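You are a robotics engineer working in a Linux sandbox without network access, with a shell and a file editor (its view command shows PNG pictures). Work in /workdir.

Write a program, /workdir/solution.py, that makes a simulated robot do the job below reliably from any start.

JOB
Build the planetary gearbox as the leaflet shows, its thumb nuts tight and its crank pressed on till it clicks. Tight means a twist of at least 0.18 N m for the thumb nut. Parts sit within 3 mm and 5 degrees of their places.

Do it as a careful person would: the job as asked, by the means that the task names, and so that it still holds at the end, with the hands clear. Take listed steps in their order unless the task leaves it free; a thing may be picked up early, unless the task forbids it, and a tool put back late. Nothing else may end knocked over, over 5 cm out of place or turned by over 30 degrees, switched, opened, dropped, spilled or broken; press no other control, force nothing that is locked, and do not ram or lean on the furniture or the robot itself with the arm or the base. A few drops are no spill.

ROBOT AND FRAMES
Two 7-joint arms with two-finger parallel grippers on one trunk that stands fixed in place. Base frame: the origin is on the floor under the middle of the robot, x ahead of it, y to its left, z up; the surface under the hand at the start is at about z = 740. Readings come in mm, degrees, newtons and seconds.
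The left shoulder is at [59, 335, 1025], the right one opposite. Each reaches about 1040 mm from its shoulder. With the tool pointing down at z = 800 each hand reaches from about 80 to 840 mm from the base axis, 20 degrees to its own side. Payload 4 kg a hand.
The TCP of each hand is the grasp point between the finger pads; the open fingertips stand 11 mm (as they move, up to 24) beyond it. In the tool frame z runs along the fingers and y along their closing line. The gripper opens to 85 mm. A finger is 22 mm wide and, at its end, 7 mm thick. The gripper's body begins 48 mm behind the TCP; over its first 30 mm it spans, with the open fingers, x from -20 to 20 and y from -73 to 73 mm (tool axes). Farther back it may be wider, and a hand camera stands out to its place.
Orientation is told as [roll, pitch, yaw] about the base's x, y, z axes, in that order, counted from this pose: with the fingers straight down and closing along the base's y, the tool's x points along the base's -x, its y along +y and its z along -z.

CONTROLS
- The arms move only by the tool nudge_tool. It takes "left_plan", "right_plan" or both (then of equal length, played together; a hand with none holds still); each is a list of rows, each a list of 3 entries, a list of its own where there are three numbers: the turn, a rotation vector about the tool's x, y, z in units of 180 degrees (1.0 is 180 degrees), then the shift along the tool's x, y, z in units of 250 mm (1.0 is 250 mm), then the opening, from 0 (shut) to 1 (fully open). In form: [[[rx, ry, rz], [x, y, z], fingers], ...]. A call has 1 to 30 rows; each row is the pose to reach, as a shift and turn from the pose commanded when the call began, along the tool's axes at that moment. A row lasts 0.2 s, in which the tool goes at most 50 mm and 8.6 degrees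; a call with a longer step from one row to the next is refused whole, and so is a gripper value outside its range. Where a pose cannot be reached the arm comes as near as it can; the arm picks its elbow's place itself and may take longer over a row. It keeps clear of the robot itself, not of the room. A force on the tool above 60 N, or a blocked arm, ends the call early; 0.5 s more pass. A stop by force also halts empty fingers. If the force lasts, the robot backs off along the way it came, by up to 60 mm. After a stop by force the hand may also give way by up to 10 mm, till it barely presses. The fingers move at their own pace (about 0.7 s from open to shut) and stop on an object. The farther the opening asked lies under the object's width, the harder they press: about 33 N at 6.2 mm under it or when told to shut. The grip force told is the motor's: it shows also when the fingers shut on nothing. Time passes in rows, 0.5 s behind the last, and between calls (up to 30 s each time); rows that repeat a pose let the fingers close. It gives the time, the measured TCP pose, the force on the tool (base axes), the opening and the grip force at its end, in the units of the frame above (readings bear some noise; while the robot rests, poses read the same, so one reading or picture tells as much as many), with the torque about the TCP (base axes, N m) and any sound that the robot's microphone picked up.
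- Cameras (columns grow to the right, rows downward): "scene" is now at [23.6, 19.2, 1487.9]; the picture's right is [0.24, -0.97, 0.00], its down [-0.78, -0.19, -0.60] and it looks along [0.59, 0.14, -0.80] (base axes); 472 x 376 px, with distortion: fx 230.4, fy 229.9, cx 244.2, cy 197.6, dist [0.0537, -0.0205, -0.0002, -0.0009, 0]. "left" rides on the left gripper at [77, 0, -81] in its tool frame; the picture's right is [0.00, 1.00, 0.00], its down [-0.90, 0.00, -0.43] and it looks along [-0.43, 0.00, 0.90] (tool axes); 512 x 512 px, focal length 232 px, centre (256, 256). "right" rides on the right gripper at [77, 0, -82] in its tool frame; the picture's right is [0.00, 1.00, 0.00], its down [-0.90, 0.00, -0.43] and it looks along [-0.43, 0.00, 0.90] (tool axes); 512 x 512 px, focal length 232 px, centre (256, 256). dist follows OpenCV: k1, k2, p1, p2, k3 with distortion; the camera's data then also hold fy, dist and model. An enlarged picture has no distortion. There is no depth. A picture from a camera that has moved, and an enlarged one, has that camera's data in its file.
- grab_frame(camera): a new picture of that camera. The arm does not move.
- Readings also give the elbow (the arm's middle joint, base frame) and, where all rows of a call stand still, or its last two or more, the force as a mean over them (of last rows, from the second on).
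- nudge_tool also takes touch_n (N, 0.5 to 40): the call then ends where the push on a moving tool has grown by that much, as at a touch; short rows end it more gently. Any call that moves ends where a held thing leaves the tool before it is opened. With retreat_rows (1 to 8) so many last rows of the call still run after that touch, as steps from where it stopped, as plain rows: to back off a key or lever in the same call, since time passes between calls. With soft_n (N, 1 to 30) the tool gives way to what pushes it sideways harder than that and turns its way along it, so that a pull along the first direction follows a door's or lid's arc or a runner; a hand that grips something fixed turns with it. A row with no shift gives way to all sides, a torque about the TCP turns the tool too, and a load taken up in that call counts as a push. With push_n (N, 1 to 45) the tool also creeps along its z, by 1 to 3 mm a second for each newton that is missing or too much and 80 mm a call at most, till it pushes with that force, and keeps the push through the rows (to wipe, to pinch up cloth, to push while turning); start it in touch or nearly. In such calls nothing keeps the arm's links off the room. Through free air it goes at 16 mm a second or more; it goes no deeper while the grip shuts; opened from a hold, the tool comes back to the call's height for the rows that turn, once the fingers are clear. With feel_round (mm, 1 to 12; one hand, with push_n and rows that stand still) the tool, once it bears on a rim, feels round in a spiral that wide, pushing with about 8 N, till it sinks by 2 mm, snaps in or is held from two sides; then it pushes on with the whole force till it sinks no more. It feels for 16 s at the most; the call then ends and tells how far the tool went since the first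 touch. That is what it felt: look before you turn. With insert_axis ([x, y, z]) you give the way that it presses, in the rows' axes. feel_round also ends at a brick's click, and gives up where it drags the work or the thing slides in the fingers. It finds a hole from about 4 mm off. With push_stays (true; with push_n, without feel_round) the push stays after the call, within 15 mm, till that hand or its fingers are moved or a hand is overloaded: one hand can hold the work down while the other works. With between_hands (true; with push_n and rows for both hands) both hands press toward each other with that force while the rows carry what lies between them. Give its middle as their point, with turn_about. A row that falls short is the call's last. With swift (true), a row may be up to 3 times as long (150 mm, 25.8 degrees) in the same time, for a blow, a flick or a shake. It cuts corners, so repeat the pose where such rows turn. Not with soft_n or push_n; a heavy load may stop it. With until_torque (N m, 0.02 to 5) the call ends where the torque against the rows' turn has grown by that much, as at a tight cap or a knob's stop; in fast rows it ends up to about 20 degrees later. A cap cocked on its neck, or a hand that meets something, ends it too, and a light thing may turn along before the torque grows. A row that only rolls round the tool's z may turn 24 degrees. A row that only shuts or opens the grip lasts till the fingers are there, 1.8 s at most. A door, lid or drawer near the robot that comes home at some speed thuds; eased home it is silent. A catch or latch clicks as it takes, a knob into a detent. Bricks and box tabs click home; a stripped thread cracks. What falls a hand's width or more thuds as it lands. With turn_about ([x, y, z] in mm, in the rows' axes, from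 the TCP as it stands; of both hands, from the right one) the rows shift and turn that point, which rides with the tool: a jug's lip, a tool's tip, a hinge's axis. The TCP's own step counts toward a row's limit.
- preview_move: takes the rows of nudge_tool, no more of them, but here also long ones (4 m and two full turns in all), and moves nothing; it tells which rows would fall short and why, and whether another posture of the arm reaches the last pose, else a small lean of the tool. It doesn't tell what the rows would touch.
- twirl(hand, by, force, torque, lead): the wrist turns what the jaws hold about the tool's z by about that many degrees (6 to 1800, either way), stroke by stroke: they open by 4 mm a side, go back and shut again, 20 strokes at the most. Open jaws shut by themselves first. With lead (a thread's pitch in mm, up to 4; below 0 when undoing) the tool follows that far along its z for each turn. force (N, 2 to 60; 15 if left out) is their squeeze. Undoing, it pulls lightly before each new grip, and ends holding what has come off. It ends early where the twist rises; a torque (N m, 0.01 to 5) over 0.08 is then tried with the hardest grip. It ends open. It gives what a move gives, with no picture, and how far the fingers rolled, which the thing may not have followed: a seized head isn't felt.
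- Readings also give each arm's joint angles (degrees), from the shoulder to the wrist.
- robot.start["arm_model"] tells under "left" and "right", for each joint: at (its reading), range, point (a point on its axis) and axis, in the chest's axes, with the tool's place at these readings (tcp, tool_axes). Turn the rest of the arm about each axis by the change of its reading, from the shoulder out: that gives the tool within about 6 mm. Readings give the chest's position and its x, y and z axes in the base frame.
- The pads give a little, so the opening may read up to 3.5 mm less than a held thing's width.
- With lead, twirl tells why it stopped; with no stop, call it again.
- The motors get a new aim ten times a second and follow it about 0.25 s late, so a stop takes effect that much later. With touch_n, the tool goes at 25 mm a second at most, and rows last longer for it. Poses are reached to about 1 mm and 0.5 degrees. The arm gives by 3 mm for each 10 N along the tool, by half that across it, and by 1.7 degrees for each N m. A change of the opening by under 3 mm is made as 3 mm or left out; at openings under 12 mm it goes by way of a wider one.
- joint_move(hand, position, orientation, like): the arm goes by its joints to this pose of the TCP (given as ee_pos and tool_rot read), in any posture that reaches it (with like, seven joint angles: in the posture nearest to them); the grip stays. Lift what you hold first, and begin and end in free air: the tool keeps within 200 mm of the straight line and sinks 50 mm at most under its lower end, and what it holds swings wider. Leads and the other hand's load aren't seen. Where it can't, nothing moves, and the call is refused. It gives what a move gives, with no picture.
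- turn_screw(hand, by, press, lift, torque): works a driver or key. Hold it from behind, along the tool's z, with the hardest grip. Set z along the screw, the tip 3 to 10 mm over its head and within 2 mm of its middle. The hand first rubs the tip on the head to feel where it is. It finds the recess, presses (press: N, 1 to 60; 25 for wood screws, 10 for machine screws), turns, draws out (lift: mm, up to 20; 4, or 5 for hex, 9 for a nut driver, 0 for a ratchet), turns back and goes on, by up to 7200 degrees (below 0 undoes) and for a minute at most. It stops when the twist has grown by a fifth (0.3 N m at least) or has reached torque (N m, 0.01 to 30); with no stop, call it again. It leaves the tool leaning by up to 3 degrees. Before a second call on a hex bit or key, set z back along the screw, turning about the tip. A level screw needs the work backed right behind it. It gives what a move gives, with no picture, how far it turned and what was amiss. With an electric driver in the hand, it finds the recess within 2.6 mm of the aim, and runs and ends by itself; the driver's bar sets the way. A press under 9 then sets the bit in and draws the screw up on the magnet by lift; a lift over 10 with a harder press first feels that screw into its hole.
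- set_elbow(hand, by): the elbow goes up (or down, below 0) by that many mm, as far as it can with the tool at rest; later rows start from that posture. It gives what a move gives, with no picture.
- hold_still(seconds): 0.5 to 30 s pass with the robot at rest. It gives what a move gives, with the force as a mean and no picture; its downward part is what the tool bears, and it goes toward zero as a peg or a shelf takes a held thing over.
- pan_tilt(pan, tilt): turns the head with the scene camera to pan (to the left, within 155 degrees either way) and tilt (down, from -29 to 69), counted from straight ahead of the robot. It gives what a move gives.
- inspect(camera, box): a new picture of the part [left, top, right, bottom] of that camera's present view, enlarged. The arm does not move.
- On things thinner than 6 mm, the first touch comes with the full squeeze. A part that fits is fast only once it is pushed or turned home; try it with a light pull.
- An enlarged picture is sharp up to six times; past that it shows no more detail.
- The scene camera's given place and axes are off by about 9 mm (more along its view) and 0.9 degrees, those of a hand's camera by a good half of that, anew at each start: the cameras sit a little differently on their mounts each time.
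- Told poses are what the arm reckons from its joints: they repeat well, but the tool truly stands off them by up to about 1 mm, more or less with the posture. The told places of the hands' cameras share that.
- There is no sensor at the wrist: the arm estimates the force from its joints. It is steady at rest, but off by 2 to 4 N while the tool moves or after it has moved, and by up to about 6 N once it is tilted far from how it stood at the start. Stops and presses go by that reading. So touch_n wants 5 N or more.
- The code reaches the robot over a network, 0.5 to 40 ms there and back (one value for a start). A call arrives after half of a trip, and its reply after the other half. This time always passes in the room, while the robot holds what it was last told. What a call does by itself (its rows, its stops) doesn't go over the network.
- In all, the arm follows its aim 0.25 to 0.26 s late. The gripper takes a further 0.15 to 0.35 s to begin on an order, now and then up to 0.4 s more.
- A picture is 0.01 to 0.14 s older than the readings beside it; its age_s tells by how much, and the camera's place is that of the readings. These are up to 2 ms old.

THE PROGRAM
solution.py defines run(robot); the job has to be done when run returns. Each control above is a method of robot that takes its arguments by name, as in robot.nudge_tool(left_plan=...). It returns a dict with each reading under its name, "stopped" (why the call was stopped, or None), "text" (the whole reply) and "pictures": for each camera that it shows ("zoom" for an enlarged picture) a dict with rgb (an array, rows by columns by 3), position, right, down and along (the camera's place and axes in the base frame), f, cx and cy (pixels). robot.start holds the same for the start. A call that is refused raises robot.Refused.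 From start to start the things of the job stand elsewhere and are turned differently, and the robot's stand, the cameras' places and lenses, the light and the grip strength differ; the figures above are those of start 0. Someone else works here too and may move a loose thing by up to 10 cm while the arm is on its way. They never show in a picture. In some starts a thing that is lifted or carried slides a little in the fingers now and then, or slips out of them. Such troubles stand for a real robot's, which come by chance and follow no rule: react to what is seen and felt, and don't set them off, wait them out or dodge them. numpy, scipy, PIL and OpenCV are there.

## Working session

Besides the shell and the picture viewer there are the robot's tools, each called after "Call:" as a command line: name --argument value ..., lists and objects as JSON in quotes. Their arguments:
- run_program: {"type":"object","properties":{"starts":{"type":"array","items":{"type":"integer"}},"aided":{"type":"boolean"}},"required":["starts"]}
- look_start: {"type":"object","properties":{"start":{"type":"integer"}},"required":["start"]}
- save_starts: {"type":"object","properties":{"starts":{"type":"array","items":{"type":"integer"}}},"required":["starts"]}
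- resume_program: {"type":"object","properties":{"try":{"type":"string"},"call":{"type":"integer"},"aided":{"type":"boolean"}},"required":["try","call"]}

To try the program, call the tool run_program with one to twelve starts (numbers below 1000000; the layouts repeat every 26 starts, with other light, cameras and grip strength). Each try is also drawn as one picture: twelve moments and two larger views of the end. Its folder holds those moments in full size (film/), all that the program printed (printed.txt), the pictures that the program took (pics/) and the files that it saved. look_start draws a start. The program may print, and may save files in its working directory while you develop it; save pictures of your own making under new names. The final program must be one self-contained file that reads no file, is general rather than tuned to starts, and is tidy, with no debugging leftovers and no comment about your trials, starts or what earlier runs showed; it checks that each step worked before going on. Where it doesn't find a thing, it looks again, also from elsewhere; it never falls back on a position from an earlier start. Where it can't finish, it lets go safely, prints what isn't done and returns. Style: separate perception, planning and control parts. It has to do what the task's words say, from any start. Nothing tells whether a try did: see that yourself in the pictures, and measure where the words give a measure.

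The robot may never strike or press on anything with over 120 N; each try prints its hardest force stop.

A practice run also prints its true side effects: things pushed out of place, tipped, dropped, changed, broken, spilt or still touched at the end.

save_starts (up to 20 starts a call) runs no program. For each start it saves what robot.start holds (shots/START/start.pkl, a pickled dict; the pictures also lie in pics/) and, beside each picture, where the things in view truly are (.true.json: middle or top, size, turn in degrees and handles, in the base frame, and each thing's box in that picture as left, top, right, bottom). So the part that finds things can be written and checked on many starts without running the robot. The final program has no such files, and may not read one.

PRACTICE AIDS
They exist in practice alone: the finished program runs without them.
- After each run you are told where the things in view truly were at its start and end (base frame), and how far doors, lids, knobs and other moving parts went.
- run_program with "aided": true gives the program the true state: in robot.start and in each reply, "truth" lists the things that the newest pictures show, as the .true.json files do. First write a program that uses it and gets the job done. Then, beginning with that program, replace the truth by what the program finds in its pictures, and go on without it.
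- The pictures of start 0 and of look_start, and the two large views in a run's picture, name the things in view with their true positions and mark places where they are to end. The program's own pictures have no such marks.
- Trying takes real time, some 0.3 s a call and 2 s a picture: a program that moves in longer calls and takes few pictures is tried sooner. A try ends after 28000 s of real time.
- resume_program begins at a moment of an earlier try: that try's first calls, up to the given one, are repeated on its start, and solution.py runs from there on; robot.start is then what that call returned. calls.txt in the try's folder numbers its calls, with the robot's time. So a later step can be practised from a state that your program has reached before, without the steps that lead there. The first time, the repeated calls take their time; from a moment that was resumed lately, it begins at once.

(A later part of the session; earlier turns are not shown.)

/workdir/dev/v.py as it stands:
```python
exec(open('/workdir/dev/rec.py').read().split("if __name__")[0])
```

```bash
cd /workdir && cat src/g_control.py src/e_spot.py
```

```text
# ======================================================================================
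# Control: one arm with its gripper and its camera
# ======================================================================================

class Setback(Exception):
    """Something did not go as planned, and can be tried again. The places tell where to look."""

    def __init__(self, message, *places):
        super().__init__(message)
        self.places = places


class Arm:
    FULL_OPENING = 85.0
    ELBOW_UP = [0, 20, 0, 90, 0, 70, 0]

    def __init__(self, robot, side):
        self.robot, self.side = robot, side
        self.sounds, self.at_rest = [], True
        start = robot.start
        mounting, hinge = np.asarray(start["arm_model"][side]["point"])[:2]
        self.shoulder = start["chest position"] + np.r_[mounting[:2], hinge[2]] @ np.asarray(start["chest axes"])
        self.read(start)
        self.opening, self.load, self.held_width = self.width, None, 0.0
        self.lens = start["pictures"][side]
        axes = np.array([self.lens["right"], self.lens["down"], self.lens["along"]], float).T
        self.mount = self.pose.inverse() @ Pose(self.lens["position"], Rotation.from_matrix(axes).as_matrix())
        aside = 50 * np.sign(self.shoulder[1])
        self.rest = Pose(self.shoulder + 340 * heading(aside), attitude(aside))

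    def read(self, reply):
        turned = Rotation.from_euler("xyz", reply[self.side + "_tool_rot"], degrees=True).as_matrix()
        self.pose = Pose(reply[self.side + "_ee_pos"], turned @ TOOL_DOWN)
        self.width = float(reply[self.side + "_width"])
        self.reply = reply

    def call(self, control, **arguments):
        """Uses a control that moves or holds the arm; returns why it was stopped, or None."""
        try:
            self.read(getattr(self.robot, control)(**arguments))
        except self.robot.Refused as refusal:
            raise Setback(f"the {self.side} arm refused: {refusal}") from refusal
        self.sounds.append(str(self.reply.get("heard") or ""))
        self.at_rest = control == "hold_still"
        return self.reply["stopped"]

    def follow(self, poses, **options):
        """Goes through the poses, one a row; returns why it was stopped, or None."""
        for first in range(0, len(poses), 30):
            here = self.pose.inverse()
            fingers = min(self.opening / self.FULL_OPENING, 1.0)
            rows = [[(rotation_vector(step.R) / 180).tolist(), (step.p / 250).tolist(), fingers]
                    for step in (here @ pose for pose in poses[first:first + 30])]
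            if self.call("nudge_tool", **{self.side + "_plan": rows}, **options):
                return self.reply["stopped"]
        return None

    def move(self, *goals, step=45.0, **options):
        way = [self.pose]
        for goal in goals:
            way += straight_way(self, way[-1], goal, step)
        return self.follow(way[1:], **options)

    def go(self, goal, step=25.0):
        """Moves, and makes up what is left over: after a push, the arm's aim lies beyond where it stands."""
        for _ in range(4):
            if self.is_at(goal, 1.5, 0.8):
                break
            stopped = self.move(goal, step=step)
            if stopped:
                return stopped
        return None

    def feel_toward(self, goal, force=8.0):
        """Moves slowly; True if it ended at a touch. The tool is left barely pressing."""
        if self.move(goal, step=2.2, touch_n=force):
            return True
        lag = self.pose.p - goal.p
        touched = np.linalg.norm(lag) > 2.0
        if touched:
            self.move(self.pose.shifted(0.8 * lag))
        return touched

    def push(self, force, **options):
        """Pushes along the fingers."""
        self.follow([self.pose] * 6, push_n=force, **options)

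    def twirl(self, angle, torque):
        """Screws the held thing in, or out if the angle is below zero; True if the twist rose to the torque."""
        stopped = self.call("twirl", hand=self.side, by=angle, lead=math.copysign(1.0, angle), torque=torque)
        self.opening = self.width
        return "torque" in (stopped or "")

    @property
    def lowest(self):
        """The height of the lowest point of the fingertips or of the load."""
        tips = self.pose.apply([[side, 0, fingertip(self.width)] for side in (-11, 11)])
        return float(np.vstack([tips, self.pose.apply(self.load.points) if self.load else tips])[:, 2].min())

    def is_at(self, pose, distance=6.0, angle=2.5):
        return np.linalg.norm(self.pose.p - pose.p) < distance and angle_between(self.pose.R, pose.R) < angle

    def set_fingers(self, opening):
        self.opening = opening
        self.follow([self.pose] * 2)

    def unwind(self, pose):
        """Goes by the joints to a pose, in the posture with the elbow up and the wrist in mid-range."""
        angles = Rotation.from_matrix(pose.R @ TOOL_DOWN).as_euler("xyz", degrees=True)
        self.call("joint_move", hand=self.side, position=pose.p.tolist(), orientation=angles.tolist(), like=self.ELBOW_UP)

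    @property
    def whole_view(self):
        return Picture(self.lens, self, self.pose, self.width)

    def picture(self, centre, side):
        """An enlarged picture of a square of the camera's view, taken once the arm has come to rest."""
        if not self.at_rest:
            self.call("hold_still", seconds=1.0)
        size = self.whole_view.size
        side = round(np.clip(side, size[0] / 6 + 1, size[0]))
        left, top = np.clip(np.round(centre - side / 2), 0, size - side).astype(int).tolist()
        reply = self.robot.inspect(camera=self.side, box=[left, top, left + side, top + side])
        return Picture(reply["pictures"]["zoom"], self, self.pose, self.width)

    def picture_of(self, points, margin):
        """An enlarged picture that holds the points, with a margin in mm."""
        view = self.whole_view
        pixels = np.clip(view.project(points), 0, view.size)
        low, high = pixels.min(0), pixels.max(0)
        return self.picture((low + high) / 2, (high - low).max() + 2 * margin / view.pixel_size(points.mean(0)))

    def overview(self, point):
        """A wide picture of the table round a point, kept above the fingers as far as may be."""
        return Overview(self.picture(self.whole_view.project(point) - [0, 63], 300))


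# ======================================================================================
# Perception: the table, the parts that lie on it, and what else stands there
# ======================================================================================

class Thing:
    """A part as it was last seen. Its rating tells how well it was seen."""

    def __init__(self, kind, pose, rating=1.0):
        self.kind, self.pose, self.rating = kind, pose, rating

    @property
    def solid(self):
        return self.kind.shape, self.pose

    @property
    def middle(self):
        return self.pose.apply(self.kind.shape.middle)

    @property
    def points(self):
        return self.pose.apply(self.kind.shape.points)


def disc(radius):
    return cv2.getStructuringElement(cv2.MORPH_ELLIPSE, (2 * radius + 1, 2 * radius + 1))


def grown(mask, radius):
    return cv2.dilate(mask.astype(np.uint8), disc(radius)) > 0


def opened(mask, radius):
    return cv2.morphologyEx(mask.astype(np.uint8), cv2.MORPH_OPEN, disc(radius)) > 0


def closed(mask, radius):
    return ~opened(~mask, radius)


def outline_of(picture, shape, pose):
    """The convex outline that a shape has in a picture."""
    return cv2.convexHull(np.clip(picture.project(pose.apply(shape.points)), -2000, 2000).astype(np.float32))


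def silhouette(picture, shape, pose):
    corners = np.rint(outline_of(picture, shape, pose)).astype(np.int32)
    return cv2.fillConvexPoly(np.zeros(picture.size[::-1], np.uint8), corners, 1) > 0


def centroid(outline):
    moments = cv2.moments(outline)
    return np.array([moments["m10"], moments["m01"]]) / max(moments["m00"], 1e-6)


def overlap(first, second):
    """The area that two convex outlines share, as a part of the area that they cover."""
    shared = cv2.intersectConvexConvex(first, second)[0]
    return max(shared, 0.0) / (cv2.contourArea(first) + cv2.contourArea(second) - shared)


def touching(mask, seeds):
    """The connected pieces of a mask that hold one of the seeds."""
    labels = cv2.connectedComponents(mask.astype(np.uint8))[1]
    return mask & np.isin(labels, labels[mask & seeds])


class Overview:
    """A picture from high above, split into the bare table and patches of the kit's colours."""

    HUES = {"red": (-25, 14), "orange": (14, 36), "yellow": (36, 75), "teal": (140, 195), "blue": (195, 260)}

    def __init__(self, picture):
        self.picture = picture
        logs = cv2.GaussianBlur(np.log(picture.rgb + np.float32(10)), (0, 0), 1.4)
        slope = np.sqrt((cv2.Sobel(logs, -1, 1, 0) ** 2 + cv2.Sobel(logs, -1, 0, 1) ** 2).mean(2)) / 8
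        flat = ~grown(slope > max(0.014, 3.2 * np.percentile(slope, 35)), 1)
        _, labels, stats, _ = cv2.connectedComponentsWithStats(flat.astype(np.uint8), connectivity=4)
        table = labels == 1 + stats[1:, cv2.CC_STAT_AREA].argmax()
        red, green, blue = np.moveaxis(logs - self.spread_out(logs, table), 2, 0)
        light = (red + green + blue) / 3
        across, up = red - (green + blue) / 2, (green - blue) * math.sqrt(0.75)
        self.tint, hue = np.hypot(across, up), np.degrees(np.arctan2(up, across))
        shade = (slope < 0.05) & (self.tint < 0.15) & (light < 0.06) & (light > -0.55)
        for _ in range(8):
            table |= grown(table, 1) & shade
        self.bare = closed(table, 2)
        coloured = ~self.bare & (self.tint > 0.33)
        self.masks = {name: coloured & ((hue - low) % 360 < high - low) for name, (low, high) in self.HUES.items()}
        plain = ~self.bare & ~grown(opened(coloured, 1), 3)
        self.masks["white"] = opened(plain & (light > 0.13), 1)
        black = opened(closed(plain & (light < -0.42), 2), 3)
        handle = touching(black, grown(opened(self.masks["red"], 2), 7))
        self.masks["red"] = closed(self.masks["red"] | handle, 4)
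        self.masks["black"] = black & ~handle
        islands = opened(~self.bare, 4)
        self.masks["steel"] = ~grown(~islands | touching(islands, opened(coloured, 1) | opened(black, 8)), 2)
        self.masks["grey"] = opened(~self.bare, 22)

    @staticmethod
    def spread_out(values, known):
        """A smooth field through the values that are known."""
        known = known.astype(np.float32)
        small = [cv2.resize(a, None, fx=1 / 8, fy=1 / 8, interpolation=cv2.INTER_AREA) for a in (values * known[..., None], known)]
        total, weight = [cv2.GaussianBlur(a, (0, 0), 3) + 0.01 * cv2.GaussianBlur(a, (0, 0), 15) for a in small]
        return cv2.resize(total / (weight[..., None] + 1e-9), known.shape[::-1])

    def patches(self, colour):
        """Hulls of the patches of a colour that lie whole in the picture, with table round them."""
        mask = closed(self.masks[colour], 2) if colour in self.HUES else self.masks[colour]
        for outline in cv2.findContours(mask.astype(np.uint8), cv2.RETR_EXTERNAL, cv2.CHAIN_APPROX_NONE)[0]:
            if cv2.contourArea(outline) > 50 and self.picture.shows(outline, 2).all():
                hull = cv2.convexHull(outline.astype(np.float32))
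                rim, along = sample_polygon(hull[:, 0], 3)
                columns, rows = np.clip(rim + 11 * along[:, ::-1] * [1, -1], 0, self.picture.size - 1).astype(int).T
                if self.bare[rows, columns].mean() > 0.45:
                    yield hull

    def rules_out(self, thing):
        """Whether the picture shows bare table where a thing should be."""
        pixels = self.picture.project(thing.points)
        columns, rows = np.rint(np.clip(pixels, 0, self.picture.size - 1)).astype(int).T
        return (self.picture.shows(pixels) & self.bare[rows, columns]).mean() > 0.85

    def parts(self, kinds):
        found = []
        for colour in self.masks:
            for patch in self.patches(colour):
                guesses = [self.explain(patch, kind) for kind in kinds if colour in kind.colours]
                found += sorted(filter(None, guesses), key=lambda thing: -thing.rating)[:1]
        return found

    def likely_poses(self, patch, kind, tumble):
        """The few poses, in one way of lying, whose outlines are most like the patch."""
        picture, ranked = self.picture, []
        middle = picture.on_level(centroid(patch), TABLE_Z + kind.shape.middle[2])
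        for yaw in np.arange(0, 360 if tumble % 180 else kind.period if kind.outline_turns else 1, 7.5):
            pose = kind.resting(kind.tumbled(tumble, yaw), middle)
            pose = pose.shifted(middle - picture.on_level(centroid(outline_of(picture, kind.shape, pose)), middle[2]))
            ranked.append((overlap(patch, outline_of(picture, kind.shape, pose)), yaw, pose))
        chosen = []
        for share, yaw, pose in sorted(ranked, key=lambda entry: -entry[0]):
            if share > 0.45 and all(abs(wrap(yaw - other, 360 if tumble else kind.period or 360)) > 70 for other, _ in chosen):
                chosen.append((yaw, pose))
        return [pose for _, pose in chosen[:4]]

    def explain(self, patch, kind):
        """The part of this kind that accounts for the patch, if there is one."""
        best = Thing(kind, None, 0.3)
        for tumble in (0, *kind.tumbles):
            for pose in self.likely_poses(patch, kind, tumble):
                pose, support = settle(kind, pose, self.picture, reach=4 + kind.radius / 12, turns=8 if kind.outline_turns else 30)
                rating = support * math.sqrt(overlap(patch, outline_of(self.picture, kind.shape, pose)))
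                if rating > best.rating + (0.05 if tumble else 0):
                    best = Thing(kind, pose, rating)
            if best.rating > 0.5 and kind is not CRANK:
                break
        return best if best.pose else None


def steps_within(span, step):
    return np.linspace(-span, span, 2 * math.ceil(span / step) + 1)


def settle(kind, pose, picture, reach, turns=0.0, others=()):
    """Finds a part that rests within reach (mm) and within so many degrees of a pose; also gives the share of edges found."""
    level = abs(pose.R[2, 2]) > 0.94
    period = (kind.period or 0) if level else 360
    step = max(reach / 5, 0.5)
    turn_step = np.clip(math.degrees(1.5 * step / kind.shape.radius), 2, 10)
    pose, _ = search_pose(kind.shape, pose, picture, shift_grid(reach, step), steps_within(min(turns, period / 2), turn_step),
                          others, about=pose.apply(kind.shape.middle))
    if not level and kind.period and not kind.outline_turns:
        pose, _ = search_pose(kind.shape, pose, picture, shift_grid(step, step / 2), steps_within(kind.period / 2, 4),
                              others, axis=pose.R[:, 2])
    return fit_pose(kind.shape, pose, [picture], (3, 3, 0, 0, 0, 5 if period else 0), max(1.5 * step, 1), others)


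def with_hexagon_right(pose, picture, others=()):
    """The sun's pose, turned on by a tooth where its hexagon says so."""
    return max((pose, pose @ Pose.upright((0, 0, 0), 30)), key=lambda turned: Trace.rate(SUN_HEXAGON, turned, picture, others))


def fit_held(kind, pose, picture, others=()):
    """Finds a part in the fingers, where it may have slid or swung between the pads; also gives the share of edges found."""
    tool, spin = picture.tool, 3 if kind.period else 0
    kept = fit_pose(kind.shape, pose, [picture], (0.5, 0.5, 0.1, 0.2, 0.2, spin), 1.2, others)
    pinch = tool.apply([0, 0, fingertip(picture.opening) - 4])
    slid = pose
    for reach, step, swing, swing_step in ((9, 1.0, 24, 4), (1.5, 0.3, 3, 1)):
        shifts = shift_grid(reach, step, tool.R[:, 0], tool.R[:, 2])
        slid, _ = search_pose(kind.shape, slid, picture, shifts, steps_within(swing, swing_step), others, tool.R[:, 1], pinch)
    slid = fit_pose(kind.shape, slid, [picture], (1, 1, 1, 1.5, 1.5, spin), 1.0, others)
    sideways = abs((slid[0].apply(pose.local(pinch)) - pinch) @ tool.R[:, 0])
    return slid if slid[1] > kept[1] + 0.07 + 0.025 * sideways else kept


def fit_on_pin(kind, seat, travel, picture, others):
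    """Finds a part on the pin through its seat, at any height up to the pin's tip; also gives the share of edges found."""
    turns = steps_within(min(kind.period or 0, 30) / 2, 2)
    heights = np.arange(-1.2, travel + 2, 0.3)[:, None] * UP
    anywhere, _ = search_pose(kind.shape, seat, picture, heights, turns, others)
    seated, _ = search_pose(kind.shape, seat, picture, heights[:9], turns, others)
    spread = (0.1, 0.1, 0.3, 0.5, 0.5, 3 if kind.period else 0)
    anywhere, seated = (fit_pose(kind.shape, pose, [picture], spread, 0.8, others) for pose in (anywhere, seated))
    return anywhere if anywhere[1] > seated[1] + 0.05 else seated


def fit_carrier(shape, pose, picture, others):
    """How far the carrier, with what it bears, has turned from a pose."""
    def refined(start):
        return fit_pose(shape, start, [picture], (0, 0, 0, 0, 0, 5), 1.2, others, about=np.zeros(3))

    best, support = refined(pose)
    if support < 0.6:
        found, better = refined(search_pose(shape, pose, picture, [np.zeros(3)], steps_within(CARRIER.period / 2, 2), others)[0])
        best = found if better > support + 0.05 else best
    return wrap(best.yaw - pose.yaw)


def fit_hexagon(sun, picture):
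    """How far the sun's hexagon has turned from a pose; also gives the share of edges found."""
    pose, _ = search_pose(SUN_HEXAGON, sun, picture, shift_grid(1.2, 0.3), steps_within(SUN.period / 2, 3))
    pose, support = fit_pose(SUN_HEXAGON, pose, [picture], (0.5, 0.5, 0.3, 0, 0, 3), 0.5)
    return wrap(pose.yaw - sun.yaw), support


class ObstacleMap:
    """How high things that are not of the kit may stand over each cell of the table.

    Whatever lies on the way from a camera to a bit of bare table is free. The only tall things
    are leaflets on stands, whose fronts lean away from the robot.
    """

    CELL, CEILING, UNSEEN = 5.0, 350.0, 70.0
    FRONT_STEP, FRONT_SLOPE = 45.0, 2.2
    TABLE_EDGE = 300.0
    LOW, HIGH = np.array([150.0, -650.0]), np.array([1150.0, 800.0])

    def __init__(self):
        xs, ys = (np.arange(low, high + 1, self.CELL) for low, high in zip(self.LOW, self.HIGH))
        self.cells = np.stack(np.meshgrid(xs, ys, indexing="ij"), -1)
        self.free_from = np.full(self.cells.shape[:2], self.CEILING)
        self.seen = np.zeros(self.cells.shape[:2], bool)
        self._room = None

    def carve(self, overview, solids):
        """Takes in a picture; the given solids are accounted for elsewhere, and count as table."""
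        picture, bare = overview.picture, overview.bare.copy()
        for shape, pose in solids:
            bare |= grown(silhouette(picture, shape, pose), 7)
        taken = opened(~bare, 3)
        fingers = np.any([silhouette(picture, *finger) for finger in finger_solids(picture.tool, picture.opening)], axis=0)
        fingers = grown(fingers, 12)
        for height in np.arange(0, self.CEILING - 40, 10):
            pixels = picture.project(np.dstack([self.cells, np.full(self.cells.shape[:2], TABLE_Z + height)]))
            columns, rows = np.moveaxis(np.rint(np.clip(pixels, 0, picture.size - 1)).astype(int), 2, 0)
            shown = picture.shows(pixels) & ~fingers[rows, columns]
            self.free_from = np.where(shown & ~taken[rows, columns], np.minimum(self.free_from, height), self.free_from)
            self.seen |= shown
        self._room = None

    def block(self, points):
        """Notes that something unknown was felt under these points."""
        self.free_from[tuple(self.index(points)[:2])] = self.FRONT_STEP
        self._room = None

    @property
    def heights(self):
        heights = np.where(self.seen, self.free_from, self.UNSEEN) * (self.cells[..., 0] > self.TABLE_EDGE)
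        rows = np.arange(len(heights))[:, None]
        behind_front = rows - np.maximum.accumulate(np.where((heights == 0) | ~self.seen, rows, 0), axis=0)
        return np.minimum(heights, np.maximum(self.FRONT_STEP + self.FRONT_SLOPE * self.CELL * behind_front, ~self.seen * self.UNSEEN))

    def index(self, points):
        index = np.rint((points - np.r_[self.LOW, TABLE_Z]) / self.CELL).astype(int)
        return np.clip(index, 0, np.r_[self.cells.shape[:2], self.CEILING / self.CELL].astype(int) - 1).T

    def room(self, points):
        """The distance from the nearest of the points to an obstacle."""
        if self._room is None:
            filled = np.arange(0, self.CEILING, self.CELL) < self.heights[..., None]
            self._room = (ndimage.distance_transform_edt(~filled).astype(np.float32) - 0.5) * self.CELL
        return float(self._room[tuple(self.index(points))].min())

    def is_bare(self, points):
        """Whether the table was seen bare under all of the points."""
        return not self.free_from[tuple(self.index(points)[:2])].any()


def calibrate_mount(arm, sightings, height):
    """Where the camera truly sits on the hand, and the largest miss (mm) that this leaves.

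    sightings pairs tool poses with where the camera saw one fixed point, which is at the given height.
    """
    told = arm.mount

    def mount_for(x):
        return told @ Pose(x[:3], Rotation.from_rotvec(x[3:6], degrees=True).as_matrix())

    def misses(x):
        for tool, seen in sightings:
            miss = (tool @ mount_for(x)).local([x[6], x[7], height]) - seen
            ray = seen / np.linalg.norm(seen)
            yield miss - 0.93 * ray * (miss @ ray)

    start = np.r_[np.zeros(6), np.mean([(tool @ told).apply(seen) for tool, seen in sightings], axis=0)[:2]]
    best = optimize.least_squares(lambda x: np.r_[np.ravel(list(misses(x))) / 0.12, x[:3] / 5, x[3:6] / 0.8], start).x
    return mount_for(best), float(np.linalg.norm(list(misses(best)), axis=1).max())
```

```bash
cd /workdir && cat src/b_solids.py src/d_fit.py; cat dev/debug.py dev/build.py dev/st.py
```

```text
# ======================================================================================
# Shapes: solids with a distance field and with edges that a camera can see
# ======================================================================================

def sample_polygon(corners, spacing):
    """Evenly spread points on a closed polygon, with the direction of their sides."""
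    corners = np.asarray(corners, float)
    sides = np.roll(corners, -1, axis=0) - corners
    lengths = np.linalg.norm(sides, axis=1)
    ends = np.cumsum(lengths)
    count = max(8, round(ends[-1] / spacing))
    along = (np.arange(count) + 0.5) * ends[-1] / count
    side = np.searchsorted(ends, along)
    directions = sides[side] / lengths[side, None]
    return corners[side] + directions * (along - ends[side] + lengths[side])[:, None], directions


def circle(radius, x=0.0, y=0.0, start=0.0, end=360.0, count=72):
    angles = np.radians(np.linspace(start, end, count, endpoint=end - start < 360))
    return np.c_[x + radius * np.cos(angles), y + radius * np.sin(angles)]


def turned_outline(outline, angle):
    return np.asarray(outline, float) @ turn(UP, angle)[:2, :2].T


def toothed_outline(flank, teeth):
    """Outline of a gear; flank lists (radius, half width) of a tooth from the inside out."""
    side = [(math.sqrt(r * r - w * w), w) for r, w in flank]
    tooth = [(x, -w) for x, w in side] + side[::-1]
    return np.vstack([turned_outline(tooth, 360 * i / teeth) for i in range(teeth)])


class Field:
    """Signed distance to a flat region; polygons within polygons are holes."""

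    CELL = 0.1

    def __init__(self, *polygons):
        corners = np.vstack(polygons)
        self.low, self.high = corners.min(0) - 3, corners.max(0) + 3
        columns, rows = np.ceil((self.high - self.low) / self.CELL).astype(int) + 1
        inside = np.zeros((rows, columns), np.uint8)
        fine = [np.round((np.asarray(p) - self.low) / self.CELL * 16).astype(np.int32) for p in polygons]
        cv2.fillPoly(inside, fine, 1, shift=4)
        outward = cv2.distanceTransform(1 - inside, cv2.DIST_L2, 5)
        inward = cv2.distanceTransform(inside, cv2.DIST_L2, 5)
        self.values = (outward - np.maximum(inward - 1, 0)) * self.CELL

    def __call__(self, a, b):
        a_in, b_in = np.clip(a, self.low[0], self.high[0]), np.clip(b, self.low[1], self.high[1])
        near = self.values[np.rint((b_in - self.low[1]) / self.CELL).astype(int),
                           np.rint((a_in - self.low[0]) / self.CELL).astype(int)]
        beyond = np.hypot(a - a_in, b - b_in)
        return np.where(beyond > 0, np.hypot(near, beyond), near)


class Prism:
    """An outline, with holes, drawn up from one height to another."""

    def __init__(self, outline, bottom, top, holes=(), edges=True):
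        self.loops = [np.asarray(loop, float) for loop in (outline, *holes)]
        self.bottom, self.top, self.has_edges = bottom, top, edges
        self.field = Field(*self.loops)

    def distance(self, points):
        across = self.field(points[:, 0], points[:, 1])
        along = np.maximum(self.bottom - points[:, 2], points[:, 2] - self.top)
        return np.where((across > 0) & (along > 0), np.hypot(across, along), np.maximum(across, along))

    def edges(self, spacing):
        if not self.has_edges:
            return []
        found = [level_edge(loop, z, spacing) for loop in self.loops for z in (self.bottom, self.top)]
        for loop in self.loops:
            ahead, behind = np.roll(loop, -1, axis=0) - loop, loop - np.roll(loop, 1, axis=0)
            cosine = (ahead * behind).sum(1) / np.linalg.norm(ahead, axis=1) / np.linalg.norm(behind, axis=1)
            found += [upright_edge(corner, self.bottom, self.top, spacing) for corner in loop[cosine < 0.7]]
        return found

    def contours(self, eye, spacing):
        return []


class Lathe:
    """A profile of (radius, height) turned about an upright axis."""

    def __init__(self, profile, at=(0.0, 0.0)):
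        self.profile, self.at = np.asarray(profile, float), np.asarray(at, float)
        self.field = Field(np.where(self.profile[:, :1] > 0, self.profile, self.profile - [2, 0]))

    def distance(self, points):
        return self.field(np.hypot(*(points[:, :2] - self.at).T), points[:, 2])

    def edges(self, spacing):
        return [level_edge(circle(r, *self.at, count=180), z, spacing) for r, z in self.profile if r > 0]

    def contours(self, eye, spacing):
        """The lines along which the cylinders turn away from the eye."""
        away = eye[:2] - self.at
        found = []
        for (r, z0), (r1, z1) in zip(self.profile, np.roll(self.profile, -1, axis=0)):
            if r == r1 and 0 < r < np.linalg.norm(away) and z1 - z0 > spacing:
                half = math.degrees(math.acos(r / np.linalg.norm(away)))
                found += [upright_edge(self.at + r * heading(bearing_of(away) + side * half)[:2], z0, z1, spacing)
                          for side in (-1, 1)]
        return found


def level_edge(outline, z, spacing):
    points, directions = sample_polygon(outline, spacing)
    return np.c_[points, np.full(len(points), z)], np.c_[directions, np.zeros(len(points))]


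def upright_edge(corner, bottom, top, spacing):
    heights = np.arange(bottom + spacing / 2, top, spacing)
    return np.c_[np.tile(corner, (len(heights), 1)), heights], np.tile(UP, (len(heights), 1))


class Shape:
    """A union of solids. Marks are further (outline, height) pairs that show as edges."""

    def __init__(self, solids, spacing, marks=()):
        self.solids, self.spacing = solids, spacing
        edges = [level_edge(outline, z, spacing) for outline, z in marks]
        for solid in solids:
            for points, directions in solid.edges(spacing):
                bare = np.ones(len(points), bool)
                for other in solids:
                    if other is not solid:
                        bare &= other.distance(points) > 0.11
                edges.append((points[bare], directions[bare]))
        self.points = np.vstack([points for points, _ in edges])
        self.directions = np.vstack([directions for _, directions in edges])
        self.middle = (self.points.min(0) + self.points.max(0)) / 2
        self.radius = float(np.linalg.norm(self.points - self.middle, axis=1).max())

    def distance(self, points):
        return np.min([solid.distance(points) for solid in self.solids], axis=0)

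    def hides(self, points, eye, margin=-0.09):
        """Which of the points the shape hides from the eye; all in the shape's own frame."""
        rays = eye - points
        length = np.linalg.norm(rays, axis=1)
        rays /= length[:, None]
        nearest = ((self.middle - points) * rays).sum(1)
        miss = ((self.middle - points) ** 2).sum(1) - nearest ** 2
        half = np.sqrt(np.maximum((self.radius + 2) ** 2 - miss, 0))
        gone, end = np.maximum(nearest - half, 0.3), np.minimum(nearest + half, length)
        hidden = np.zeros(len(points), bool)
        live = np.flatnonzero(gone < end)
        while len(live):
            room = self.distance(points[live] + rays[live] * gone[live, None])
            hidden[live] = room < margin
            gone[live] += np.maximum(room - max(margin, 0), 0.5)
            live = live[~hidden[live] & (gone[live] < end[live])]
        return hidden

    def edges_seen_from(self, eye):
        contours = [line for solid in self.solids for line in solid.contours(eye, self.spacing)]
        points = np.vstack([self.points] + [p for p, _ in contours])
        directions = np.vstack([self.directions] + [d for _, d in contours])
        seen = ~self.hides(points, eye)
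        return points[seen], directions[seen]



class Group:
    """Shapes held together in fixed places; it can be fitted like a single shape."""

    def __init__(self, members):
        self.members = list(members)
        self.points = np.vstack([pose.apply(shape.points) for shape, pose in self.members])
        self.middle = (self.points.min(0) + self.points.max(0)) / 2
        self.radius = float(np.linalg.norm(self.points - self.middle, axis=1).max())

    def distance(self, points):
        return np.min([shape.distance(pose.local(points)) for shape, pose in self.members], axis=0)

    def hides(self, points, eye, margin=-0.09):
        return np.any([shape.hides(pose.local(points), pose.local(eye), margin) for shape, pose in self.members], axis=0)

    def edges_seen_from(self, eye):
        found = []
        for index, (shape, pose) in enumerate(self.members):
            points, directions = shape.edges_seen_from(pose.local(eye))
            points, directions = pose.apply(points), directions @ pose.R.T
            for other, at in self.members[:index] + self.members[index + 1:]:
                seen = ~other.hides(at.local(points), at.local(eye))
                points, directions = points[seen], directions[seen]
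            found.append((points, directions))
        return np.vstack([points for points, _ in found]), np.vstack([directions for _, directions in found])

# ======================================================================================
# Perception: pictures, and fitting a shape's edges to them
# ======================================================================================

class Picture:
    """A hand camera's picture, with the pose and the opening that the hand had."""

    def __init__(self, data, arm, tool, opening):
        self.rgb = np.ascontiguousarray(data["rgb"])
        self.f, self.centre = data["f"], np.array([data["cx"], data["cy"]]) - 0.5
        self.arm, self.tool, self.opening = arm, tool, opening
        self.size = np.array(self.rgb.shape[1::-1])
        self._smooth = {}

    @property
    def camera(self):
        return self.tool @ self.arm.mount

    def project(self, points):
        local = self.camera.local(points)
        return self.centre + self.f * local[..., :2] / np.maximum(local[..., 2:], 1e-3)

    def on_level(self, pixels, z):
        """Where the rays through these pixels meet the height z."""
        flat = (np.asarray(pixels, float) - self.centre) / self.f
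        rays = np.concatenate([flat, np.ones_like(flat[..., :1])], axis=-1) @ self.camera.R.T
        return self.camera.p + rays * (z - self.camera.p[2]) / np.minimum(rays[..., 2:], -1e-3)

    def shows(self, pixels, border=0):
        return ((pixels >= border) & (pixels <= self.size - 1 - border)).all(-1)

    def pixel_size(self, point):
        return float(self.camera.local(point)[2]) / self.f

    def colours(self, pixels, blur=1.0):
        """Colours at an array of pixels of two axes."""
        if blur not in self._smooth:
            self._smooth[blur] = cv2.GaussianBlur(self.rgb.astype(np.float32), (0, 0), blur)
        pixels = pixels.astype(np.float32)
        return cv2.remap(self._smooth[blur], pixels[..., 0], pixels[..., 1], cv2.INTER_LINEAR,
                         borderMode=cv2.BORDER_REPLICATE)

    def contrast(self, pixels, normals, blur):
        """How strongly the colour changes across the given lines, from 0 to 1."""
        ahead = self.colours(pixels + normals * blur, blur)
        behind = self.colours(pixels - normals * blur, blur)
        step = np.linalg.norm(ahead - behind, axis=-1) / np.sqrt((ahead + behind).mean(-1) + 40)
        return step ** 2 / (step ** 2 + 0.8 ** 2)


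class Trace:
    """The edges of a shape that one picture should show, and the edges found near them."""

    def __init__(self, shape, pose, picture, others=()):
        self.picture = picture
        eye = picture.camera.p
        points, directions = shape.edges_seen_from(pose.local(eye))
        keep = picture.shows(picture.project(pose.apply(points)), 3)
        rays = points - pose.local(eye)
        keep &= np.abs((rays * directions).sum(1)) < 0.97 * np.linalg.norm(rays, axis=1)
        for other, at in (*others, *finger_solids(picture.tool, picture.opening)):
            keep[keep] = ~other.hides(at.local(pose.apply(points[keep])), at.local(eye),
                                      0.6 if other is FINGER else -0.09)
        self.points, self.directions = points[keep], directions[keep]
        self.aim(pose)

    def aim(self, pose):
        world = pose.apply(self.points)
        self.pixels = self.picture.project(world)
        along = self.picture.project(world + 0.05 * self.directions @ pose.R.T) - self.pixels
        self.normals = along[:, ::-1] * [1, -1] / np.linalg.norm(along, axis=1, keepdims=True)

    def scan(self, pose, reach):
        """Finds the edges within reach (mm) across each sample."""
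        self.aim(pose)
        self.pixel = self.picture.pixel_size(pose.apply(self.points.mean(0)))
        count = int(reach / self.pixel) + 3
        offsets = np.arange(-count, count + 1.0)
        colours = self.picture.colours(self.pixels[:, None] + self.normals[:, None] * offsets[:, None])
        step = np.linalg.norm(colours[:, 2:] - colours[:, :-2], axis=2) / np.sqrt(2 * colours[:, 1:-1].mean(2) + 40)
        before, here, after = step[:, :-2], step[:, 1:-1], step[:, 2:]
        peak = (here > before) & (here >= after)
        self.offsets = offsets[2:-2] + np.where(peak, 0.5 * (before - after) / np.minimum(before - 2 * here + after, -1e-6), 0)
        self.strengths = peak * here ** 3 / (here ** 3 + 0.6 ** 3)

    def residuals(self, pose, width):
        """For each sample: the way (mm) to its edge, the edge's weight, and the direction that closes the way."""
        camera = self.picture.camera
        world = pose.apply(self.points)
        moved = ((self.picture.project(world) - self.pixels) * self.normals).sum(1)
        gaps = self.offsets - moved[:, None]
        weights = self.strengths * np.exp(-0.5 * (gaps / max(width / self.pixel, 0.7)) ** 2)
        total = weights.sum(1)
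        local = camera.local(world)
        pull = np.c_[self.normals, -(self.normals * local[:, :2]).sum(1) / local[:, 2]] @ camera.R.T
        gap = (weights * gaps).sum(1) / np.maximum(total, 1e-9) * local[:, 2] / self.picture.f
        return gap, total / (total + 0.2), pull

    def support(self, pose):
        """The share of the samples that lie on an edge."""
        return float(np.mean(self.residuals(pose, 0.1)[1])) / 0.83 if len(self.points) else 0.0

    @staticmethod
    def rate(shape, pose, picture, others=()):
        trace = Trace(shape, pose, picture, others)
        if len(trace.points) <= 10:
            return 0.0
        trace.scan(pose, 0.6)
        return trace.support(pose)


def narrowing(reach):
    """Matching widths (mm) from coarse to fine."""
    return np.geomspace(reach / 2, 0.08, 22)


def fit_pose(shape, pose, pictures, spread, reach=1.0, others=(), about=None):
    """Refines a pose from the edges in the pictures; returns it with the share of edges found.

    spread tells how far it may be off along x, y, z (mm) and about them (degrees); 0 holds it.
    """
    spread = np.r_[spread[:3], np.radians(spread[3:])]
    free = spread > 0
    pivot = shape.middle if about is None else about
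    total = np.zeros(6)
    for search in (reach, min(reach, 0.4)):
        traces = [trace for trace in (Trace(shape, pose, p, others) for p in pictures) if len(trace.points) > 10]
        if not traces:
            return pose, 0.0
        for trace in traces:
            trace.scan(pose, search * 1.5)
        for width in narrowing(search):
            centre = pose.apply(pivot)
            normal, right = np.diag(spread[free] ** -2), -total[free] / spread[free] ** 2
            for trace in traces:
                gap, weight, pull = trace.residuals(pose, width)
                rows = np.c_[pull, np.cross(pose.apply(trace.points) - centre, pull)][:, free]
                weight = weight / 0.4 ** 2
                normal += rows.T @ (rows * weight[:, None])
                right += rows.T @ (gap * weight)
            step = np.zeros(6)
            step[free] = np.linalg.solve(normal, right)
            total += step
            pose = pose.turned(Rotation.from_rotvec(step[3:]).as_matrix(), centre).shifted(step[:3])
    return pose, float(np.mean([trace.support(pose) for trace in traces]))


def search_pose(shape, pose, picture, shifts, turns=(0.0,), others=(), axis=UP, about=None):
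    """The best of a grid of poses: each of the shifts with each of the turns about the axis."""
    shifts = np.asarray(shifts, float)
    pixel = picture.pixel_size(pose.apply(shape.middle))
    steps = np.linalg.norm(shifts[1:] - shifts[0], axis=1)
    blur = max(1.0, round(0.4 * steps.min() / pixel)) if len(steps) else 1.5
    best, traced_at = (-1.0, pose), math.inf
    for angle in turns:
        turned = pose.turned(turn(axis, angle), about)
        if abs(angle - traced_at) > 7:
            trace, traced_at = Trace(shape, turned, picture, others), angle
        if len(trace.points) < 10:
            continue
        trace.aim(turned)
        some = slice(None, None, max(1, len(trace.points) // 350))
        pixels = picture.project(turned.apply(trace.points[some])[None] + shifts[:, None])
        scores = picture.contrast(pixels, trace.normals[some], blur).mean(1)
        if scores.max() > best[0]:
            best = (float(scores.max()), turned.shifted(shifts[scores.argmax()]))
    return best[1], best[0]


def shift_grid(reach, step, first=(1, 0, 0), second=(0, 1, 0)):
    line = np.arange(-round(reach / step), round(reach / step) + 1) * step
    return np.array([a * np.asarray(first) + b * np.asarray(second) for a in line for b in line])



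# ---------------- dev only ----------------
import pickle, time, traceback
np.set_printoptions(precision=2, suppress=True, linewidth=170)
LOG=open('log.txt','w'); REC=[]
def log(*a): print(*a,file=LOG); LOG.flush()
def _pose(p): return f'{p.p.round(2)} yaw {p.yaw:.1f} lean {p.lean:.1f}'
def _wrap(obj,name,after):
    old=getattr(obj,name) if not isinstance(obj,dict) else obj[name]
    def new(*a,**k):
        r=old(*a,**k); after(r,*a,**k); return r
    if isinstance(obj,dict): obj[name]=new
    else: setattr(obj,name,new)
G=globals(); CALLS=[0]; STEP=['']
def _read(r,arm,reply):
    if reply.get('stopped') or 'sound' in reply.get('text','').lower():
        log('     stop',str(reply.get('stopped')).split(';')[0].replace('the force on the tool changed by as much as was asked','touch'),arm.pose.p,reply.get(arm.side+'_contact_force'),'w',arm.width,{k:v for k,v in reply.items() if 'sound' in k or 'heard' in k})
_wrap(Arm,'read',_read)
def _pic(p,arm,*a):
    p.number=len(REC)
    g=BUILDER[0].bench.gearbox
    REC.append(dict(step=STEP[0],side=arm.side,jpg=cv2.imencode('.png',p.rgb)[1],f=p.f,centre=p.centre,tool=(p.tool.p,p.tool.R),opening=p.opening,mount=(arm.mount.p,arm.mount.R),
        load=arm.load and (arm.load.kind.name,arm.load.pose.p,arm.load.pose.R),clock=arm.reply['clock'],
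        gearbox=g and (g.pose.p,g.pose.R,[(s.label,t.pose.p,t.pose.R) for s,t in g.fitted.items()]),fits=[]))
_wrap(Arm,'picture',_pic)
def _name(shape): return next((k.name for k in KINDS if k.shape is shape),'group')
QUIET=[0]
def _fit(r,shape,pose,pics,spread,*a,**k):
    if QUIET[0]: return
    REC[pics[0].number]['fits'].append((_name(shape),r[0].p,r[0].R,r[1]))
    log(f'   fit #{pics[0].number} {_name(shape)} {_pose(r[0])} sup {r[1]:.2f} d {(r[0].p-pose.p).round(2)} {rotation_vector(r[0].R@pose.R.T).round(1)}')
_wrap(G,'fit_pose',_fit)
_ti=Bench.take_in
def take_in(self,views):
    QUIET[0]=1; _ti(self,views); QUIET[0]=0
    log('  bench:','; '.join(f'{t.kind.name} {t.middle[0]:.0f},{t.middle[1]:.0f} l{t.pose.lean:.0f} r{t.rating:.2f}' for t in sorted(self.everything,key=lambda t:t.kind.name)))
Bench.take_in=take_in
_wrap(G,'calibrate_mount',lambda r,arm,s,h: log('  cal',arm.side,len(s),r[0].p-arm.mount.p,rotation_vector(arm.mount.R.T@r[0].R),'miss',round(r[1],2)))
def _before(cls,name,f):
    old=getattr(cls,name)
    def new(*a,**k): f(*a,**k); return old(*a,**k)
    setattr(cls,name,new)
import zlib,base64
RESUME=None
def _lean(d): return {k:({c:{a:b for a,b in p.items() if a!='rgb'}|{'rgb':np.zeros(p['rgb'].shape,np.uint8)} for c,p in v.items()} if k=='pictures' else v) for k,v in d.items()}
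def save_state(b):
    g=b.bench.gearbox
    st=dict(call=CALLS[0],start=_lean(b.robot.start),step=STEP[0],working=b.working.side,
      arms=[(a.mount.p,a.mount.R,a.opening,_lean(a.reply)) for a in b.arms],
      things=[(t.kind.name,t.pose.p,t.pose.R,t.rating) for t in b.bench.things],
      gearbox=(g.pose.p,g.pose.R,[(s.label,t.pose.p,t.pose.R) for s,t in g.fitted.items()]),map=(b.bench.obstacles.free_from,b.bench.obstacles.seen))
    open(f'state_{CALLS[0]}.pkz','wb').write(zlib.compress(pickle.dumps(st)))
def load_state(b,st):
    KN={k.name:k for k in KINDS}; SN={s.label:s for s in LEAFLET}
    for a,(p,R,o,r) in zip(b.arms,st['arms']): a.mount=Pose(p,R); a.opening=o; a.read(r)
    b.working=getattr(b,st['working'])
    b.bench.things=[Thing(KN[n],Pose(p,R),r) for n,p,R,r in st['things']]
    g=b.bench.gearbox=Gearbox(Pose(*st['gearbox'][:2]))
    for l,p,R in st['gearbox'][2]: g.put(SN[l],Pose(p,R))
    b.bench.obstacles.free_from,b.bench.obstacles.seen=st['map']
class Counting:
    def __init__(s,robot): s._r=robot; s.start=robot.start; s.Refused=robot.Refused; s.last=None
    def __getattr__(s,n):
        f=getattr(s._r,n)
        def call(**k):
            CALLS[0]+=1; s.last=f(**k)
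            if n=='twirl' or 'feel_round' in k or 'push_n' in k or 'until_torque' in k or any('sound' in x or 'heard' in x for x in s.last):
                log('     >',n,{a:b for a,b in k.items() if 'plan' not in a},{a:b for a,b in s.last.items() if not a.startswith(('left_','right_','chest','head','text','pictures','truth','left j','right j'))},
                    s.last['left_ee_pos'],s.last['left_contact_force'],s.last['left_torque'],s.last['left_width'])
            return s.last
        return call
def _step(b,step,*a,**k):
    STEP[0]=step.label; log('STEP',step.label,'call',CALLS[0],'clock',b.left.reply['clock'],'cpu',round(time.process_time()))
    if not (b.left.load or b.right.load): save_state(b)
_before(Builder,'fit',_step)
_before(Builder,'take',lambda b,arm,t,g: log(f'  take {arm.side} {t.kind.name} {_pose(t.pose)} tilt {180-(t.pose@g.tool).lean:.0f} wrist',np.round(wrist_state(arm.shoulder,t.pose@g.tool))))
_before(Builder,'set_down',lambda b,arm,p: log(f'  set down {_pose(p)} wrist',np.round(wrist_state(arm.shoulder,p@arm.load.pose.inverse()))))
_wrap(Arm,'set_fingers',lambda r,arm,o: log(f'     fingers {o:.0f} -> {arm.width} at {arm.pose.p} force',arm.reply[arm.side+'_contact_force']))
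def _follow(r,arm,poses,**k):
    miss=arm.pose.p-poses[-1].p
    if np.linalg.norm(miss)>2.2 and not r and (k or len(poses)<4): log('     miss',miss,'rows',len(poses),k,'force',arm.reply[arm.side+'_contact_force'],'t',arm.reply['clock'])
_wrap(Arm,'follow',_follow)
BUILDER=[None]
def _init(r,b,robot): BUILDER[0]=b; b.robot=robot
_wrap(Builder,'__init__',_init)
def _quiet(name,show):
    old=G[name]
    def new(kind,pose,*a,**k):
        q=QUIET[0]; QUIET[0]=1; r=old(kind,pose,*a,**k); QUIET[0]=q
        p=next(x for x in a if isinstance(x,Picture)); REC[p.number]['fits'].append((kind.name,r[0].p,r[0].R,r[1]))
        log(f'   {show} #{p.number} {kind.name} sup {r[1]:.2f} d {(r[0].p-pose.p).round(2)} {rotation_vector(r[0].R@pose.R.T).round(1)}'); return r
    G[name]=new
_quiet('fit_held','held'); _quiet('fit_on_pin','onpin')
_wrap(Builder,'lower',lambda r,b,step,tool: log('   lowered',r,(b.left.pose.p-tool.p),b.left.reply['left_contact_force']))
_print=print
def print(*a,**k):
    if 'file' not in k: _print('!!',*a,file=LOG); LOG.flush()
    _print(*a,**k)
_run=run
def run(robot):
    robot=Counting(robot)
    if RESUME:
        st=pickle.loads(zlib.decompress(base64.b64decode(RESUME))); robot.start=st['start']; CALLS[0]=st['call']
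        Builder.survey=lambda b: load_state(b,st)
    try: _run(robot)
    except Exception: print(traceback.format_exc()[-1200:])
    finally:
        pickle.dump(REC,open('rec.pkl','wb')); log('END cpu',round(time.process_time())); LOG.close()
"""build.py [debug [x=EXPERIMENT.py] [RUN CALL]]"""
import sys,glob,base64,zlib
src=''.join(open(f).read().rstrip('\n')+'\n' for f in sorted(glob.glob('/workdir/src/*.py')))
args=sys.argv[1:]
if args:
    src+=open('/workdir/dev/debug.py').read()
    rest=[a for a in args[1:] if not a.startswith('x=')]
    if rest:
        d=sorted(glob.glob(f'/workdir/runs/{rest[0]}*'))[0]
        src+='\nRESUME=%r\n'%base64.b64encode(open(f'{d}/state_{rest[1]}.pkz','rb').read())
    for a in args:
        if a.startswith('x='): src+='\n'+open('/workdir/dev/'+a[2:]).read()
open('/workdir/solution.py','w').write(src)
"""offline state loader"""
exec(open('/workdir/dev/v.py').read())
import zlib,time
for f in sorted(glob.glob('/workdir/src/[g-z]*.py')): exec(open(f).read())
def state(run,call):
    st=pickle.loads(zlib.decompress(open(rundir(run)+f'/state_{call}.pkz','rb').read()))
    r=FakeArm(); r.start=st["start"]; r.Refused=KeyError; b=Builder(r)
    for a,(p,R,o,rep) in zip(b.arms,st['arms']): a.mount=Pose(p,R); a.opening=o; a.read(rep)
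    b.bench.things=[Thing(KN[n],Pose(p,R),r) for n,p,R,r in st['things']]
    g=b.bench.gearbox=Gearbox(Pose(*st['gearbox'][:2]))
    for l,p,R in st['gearbox'][2]: g.put(SN[l],Pose(p,R))
    b.bench.obstacles.free_from,b.bench.obstacles.seen=st['map']
    return b
```

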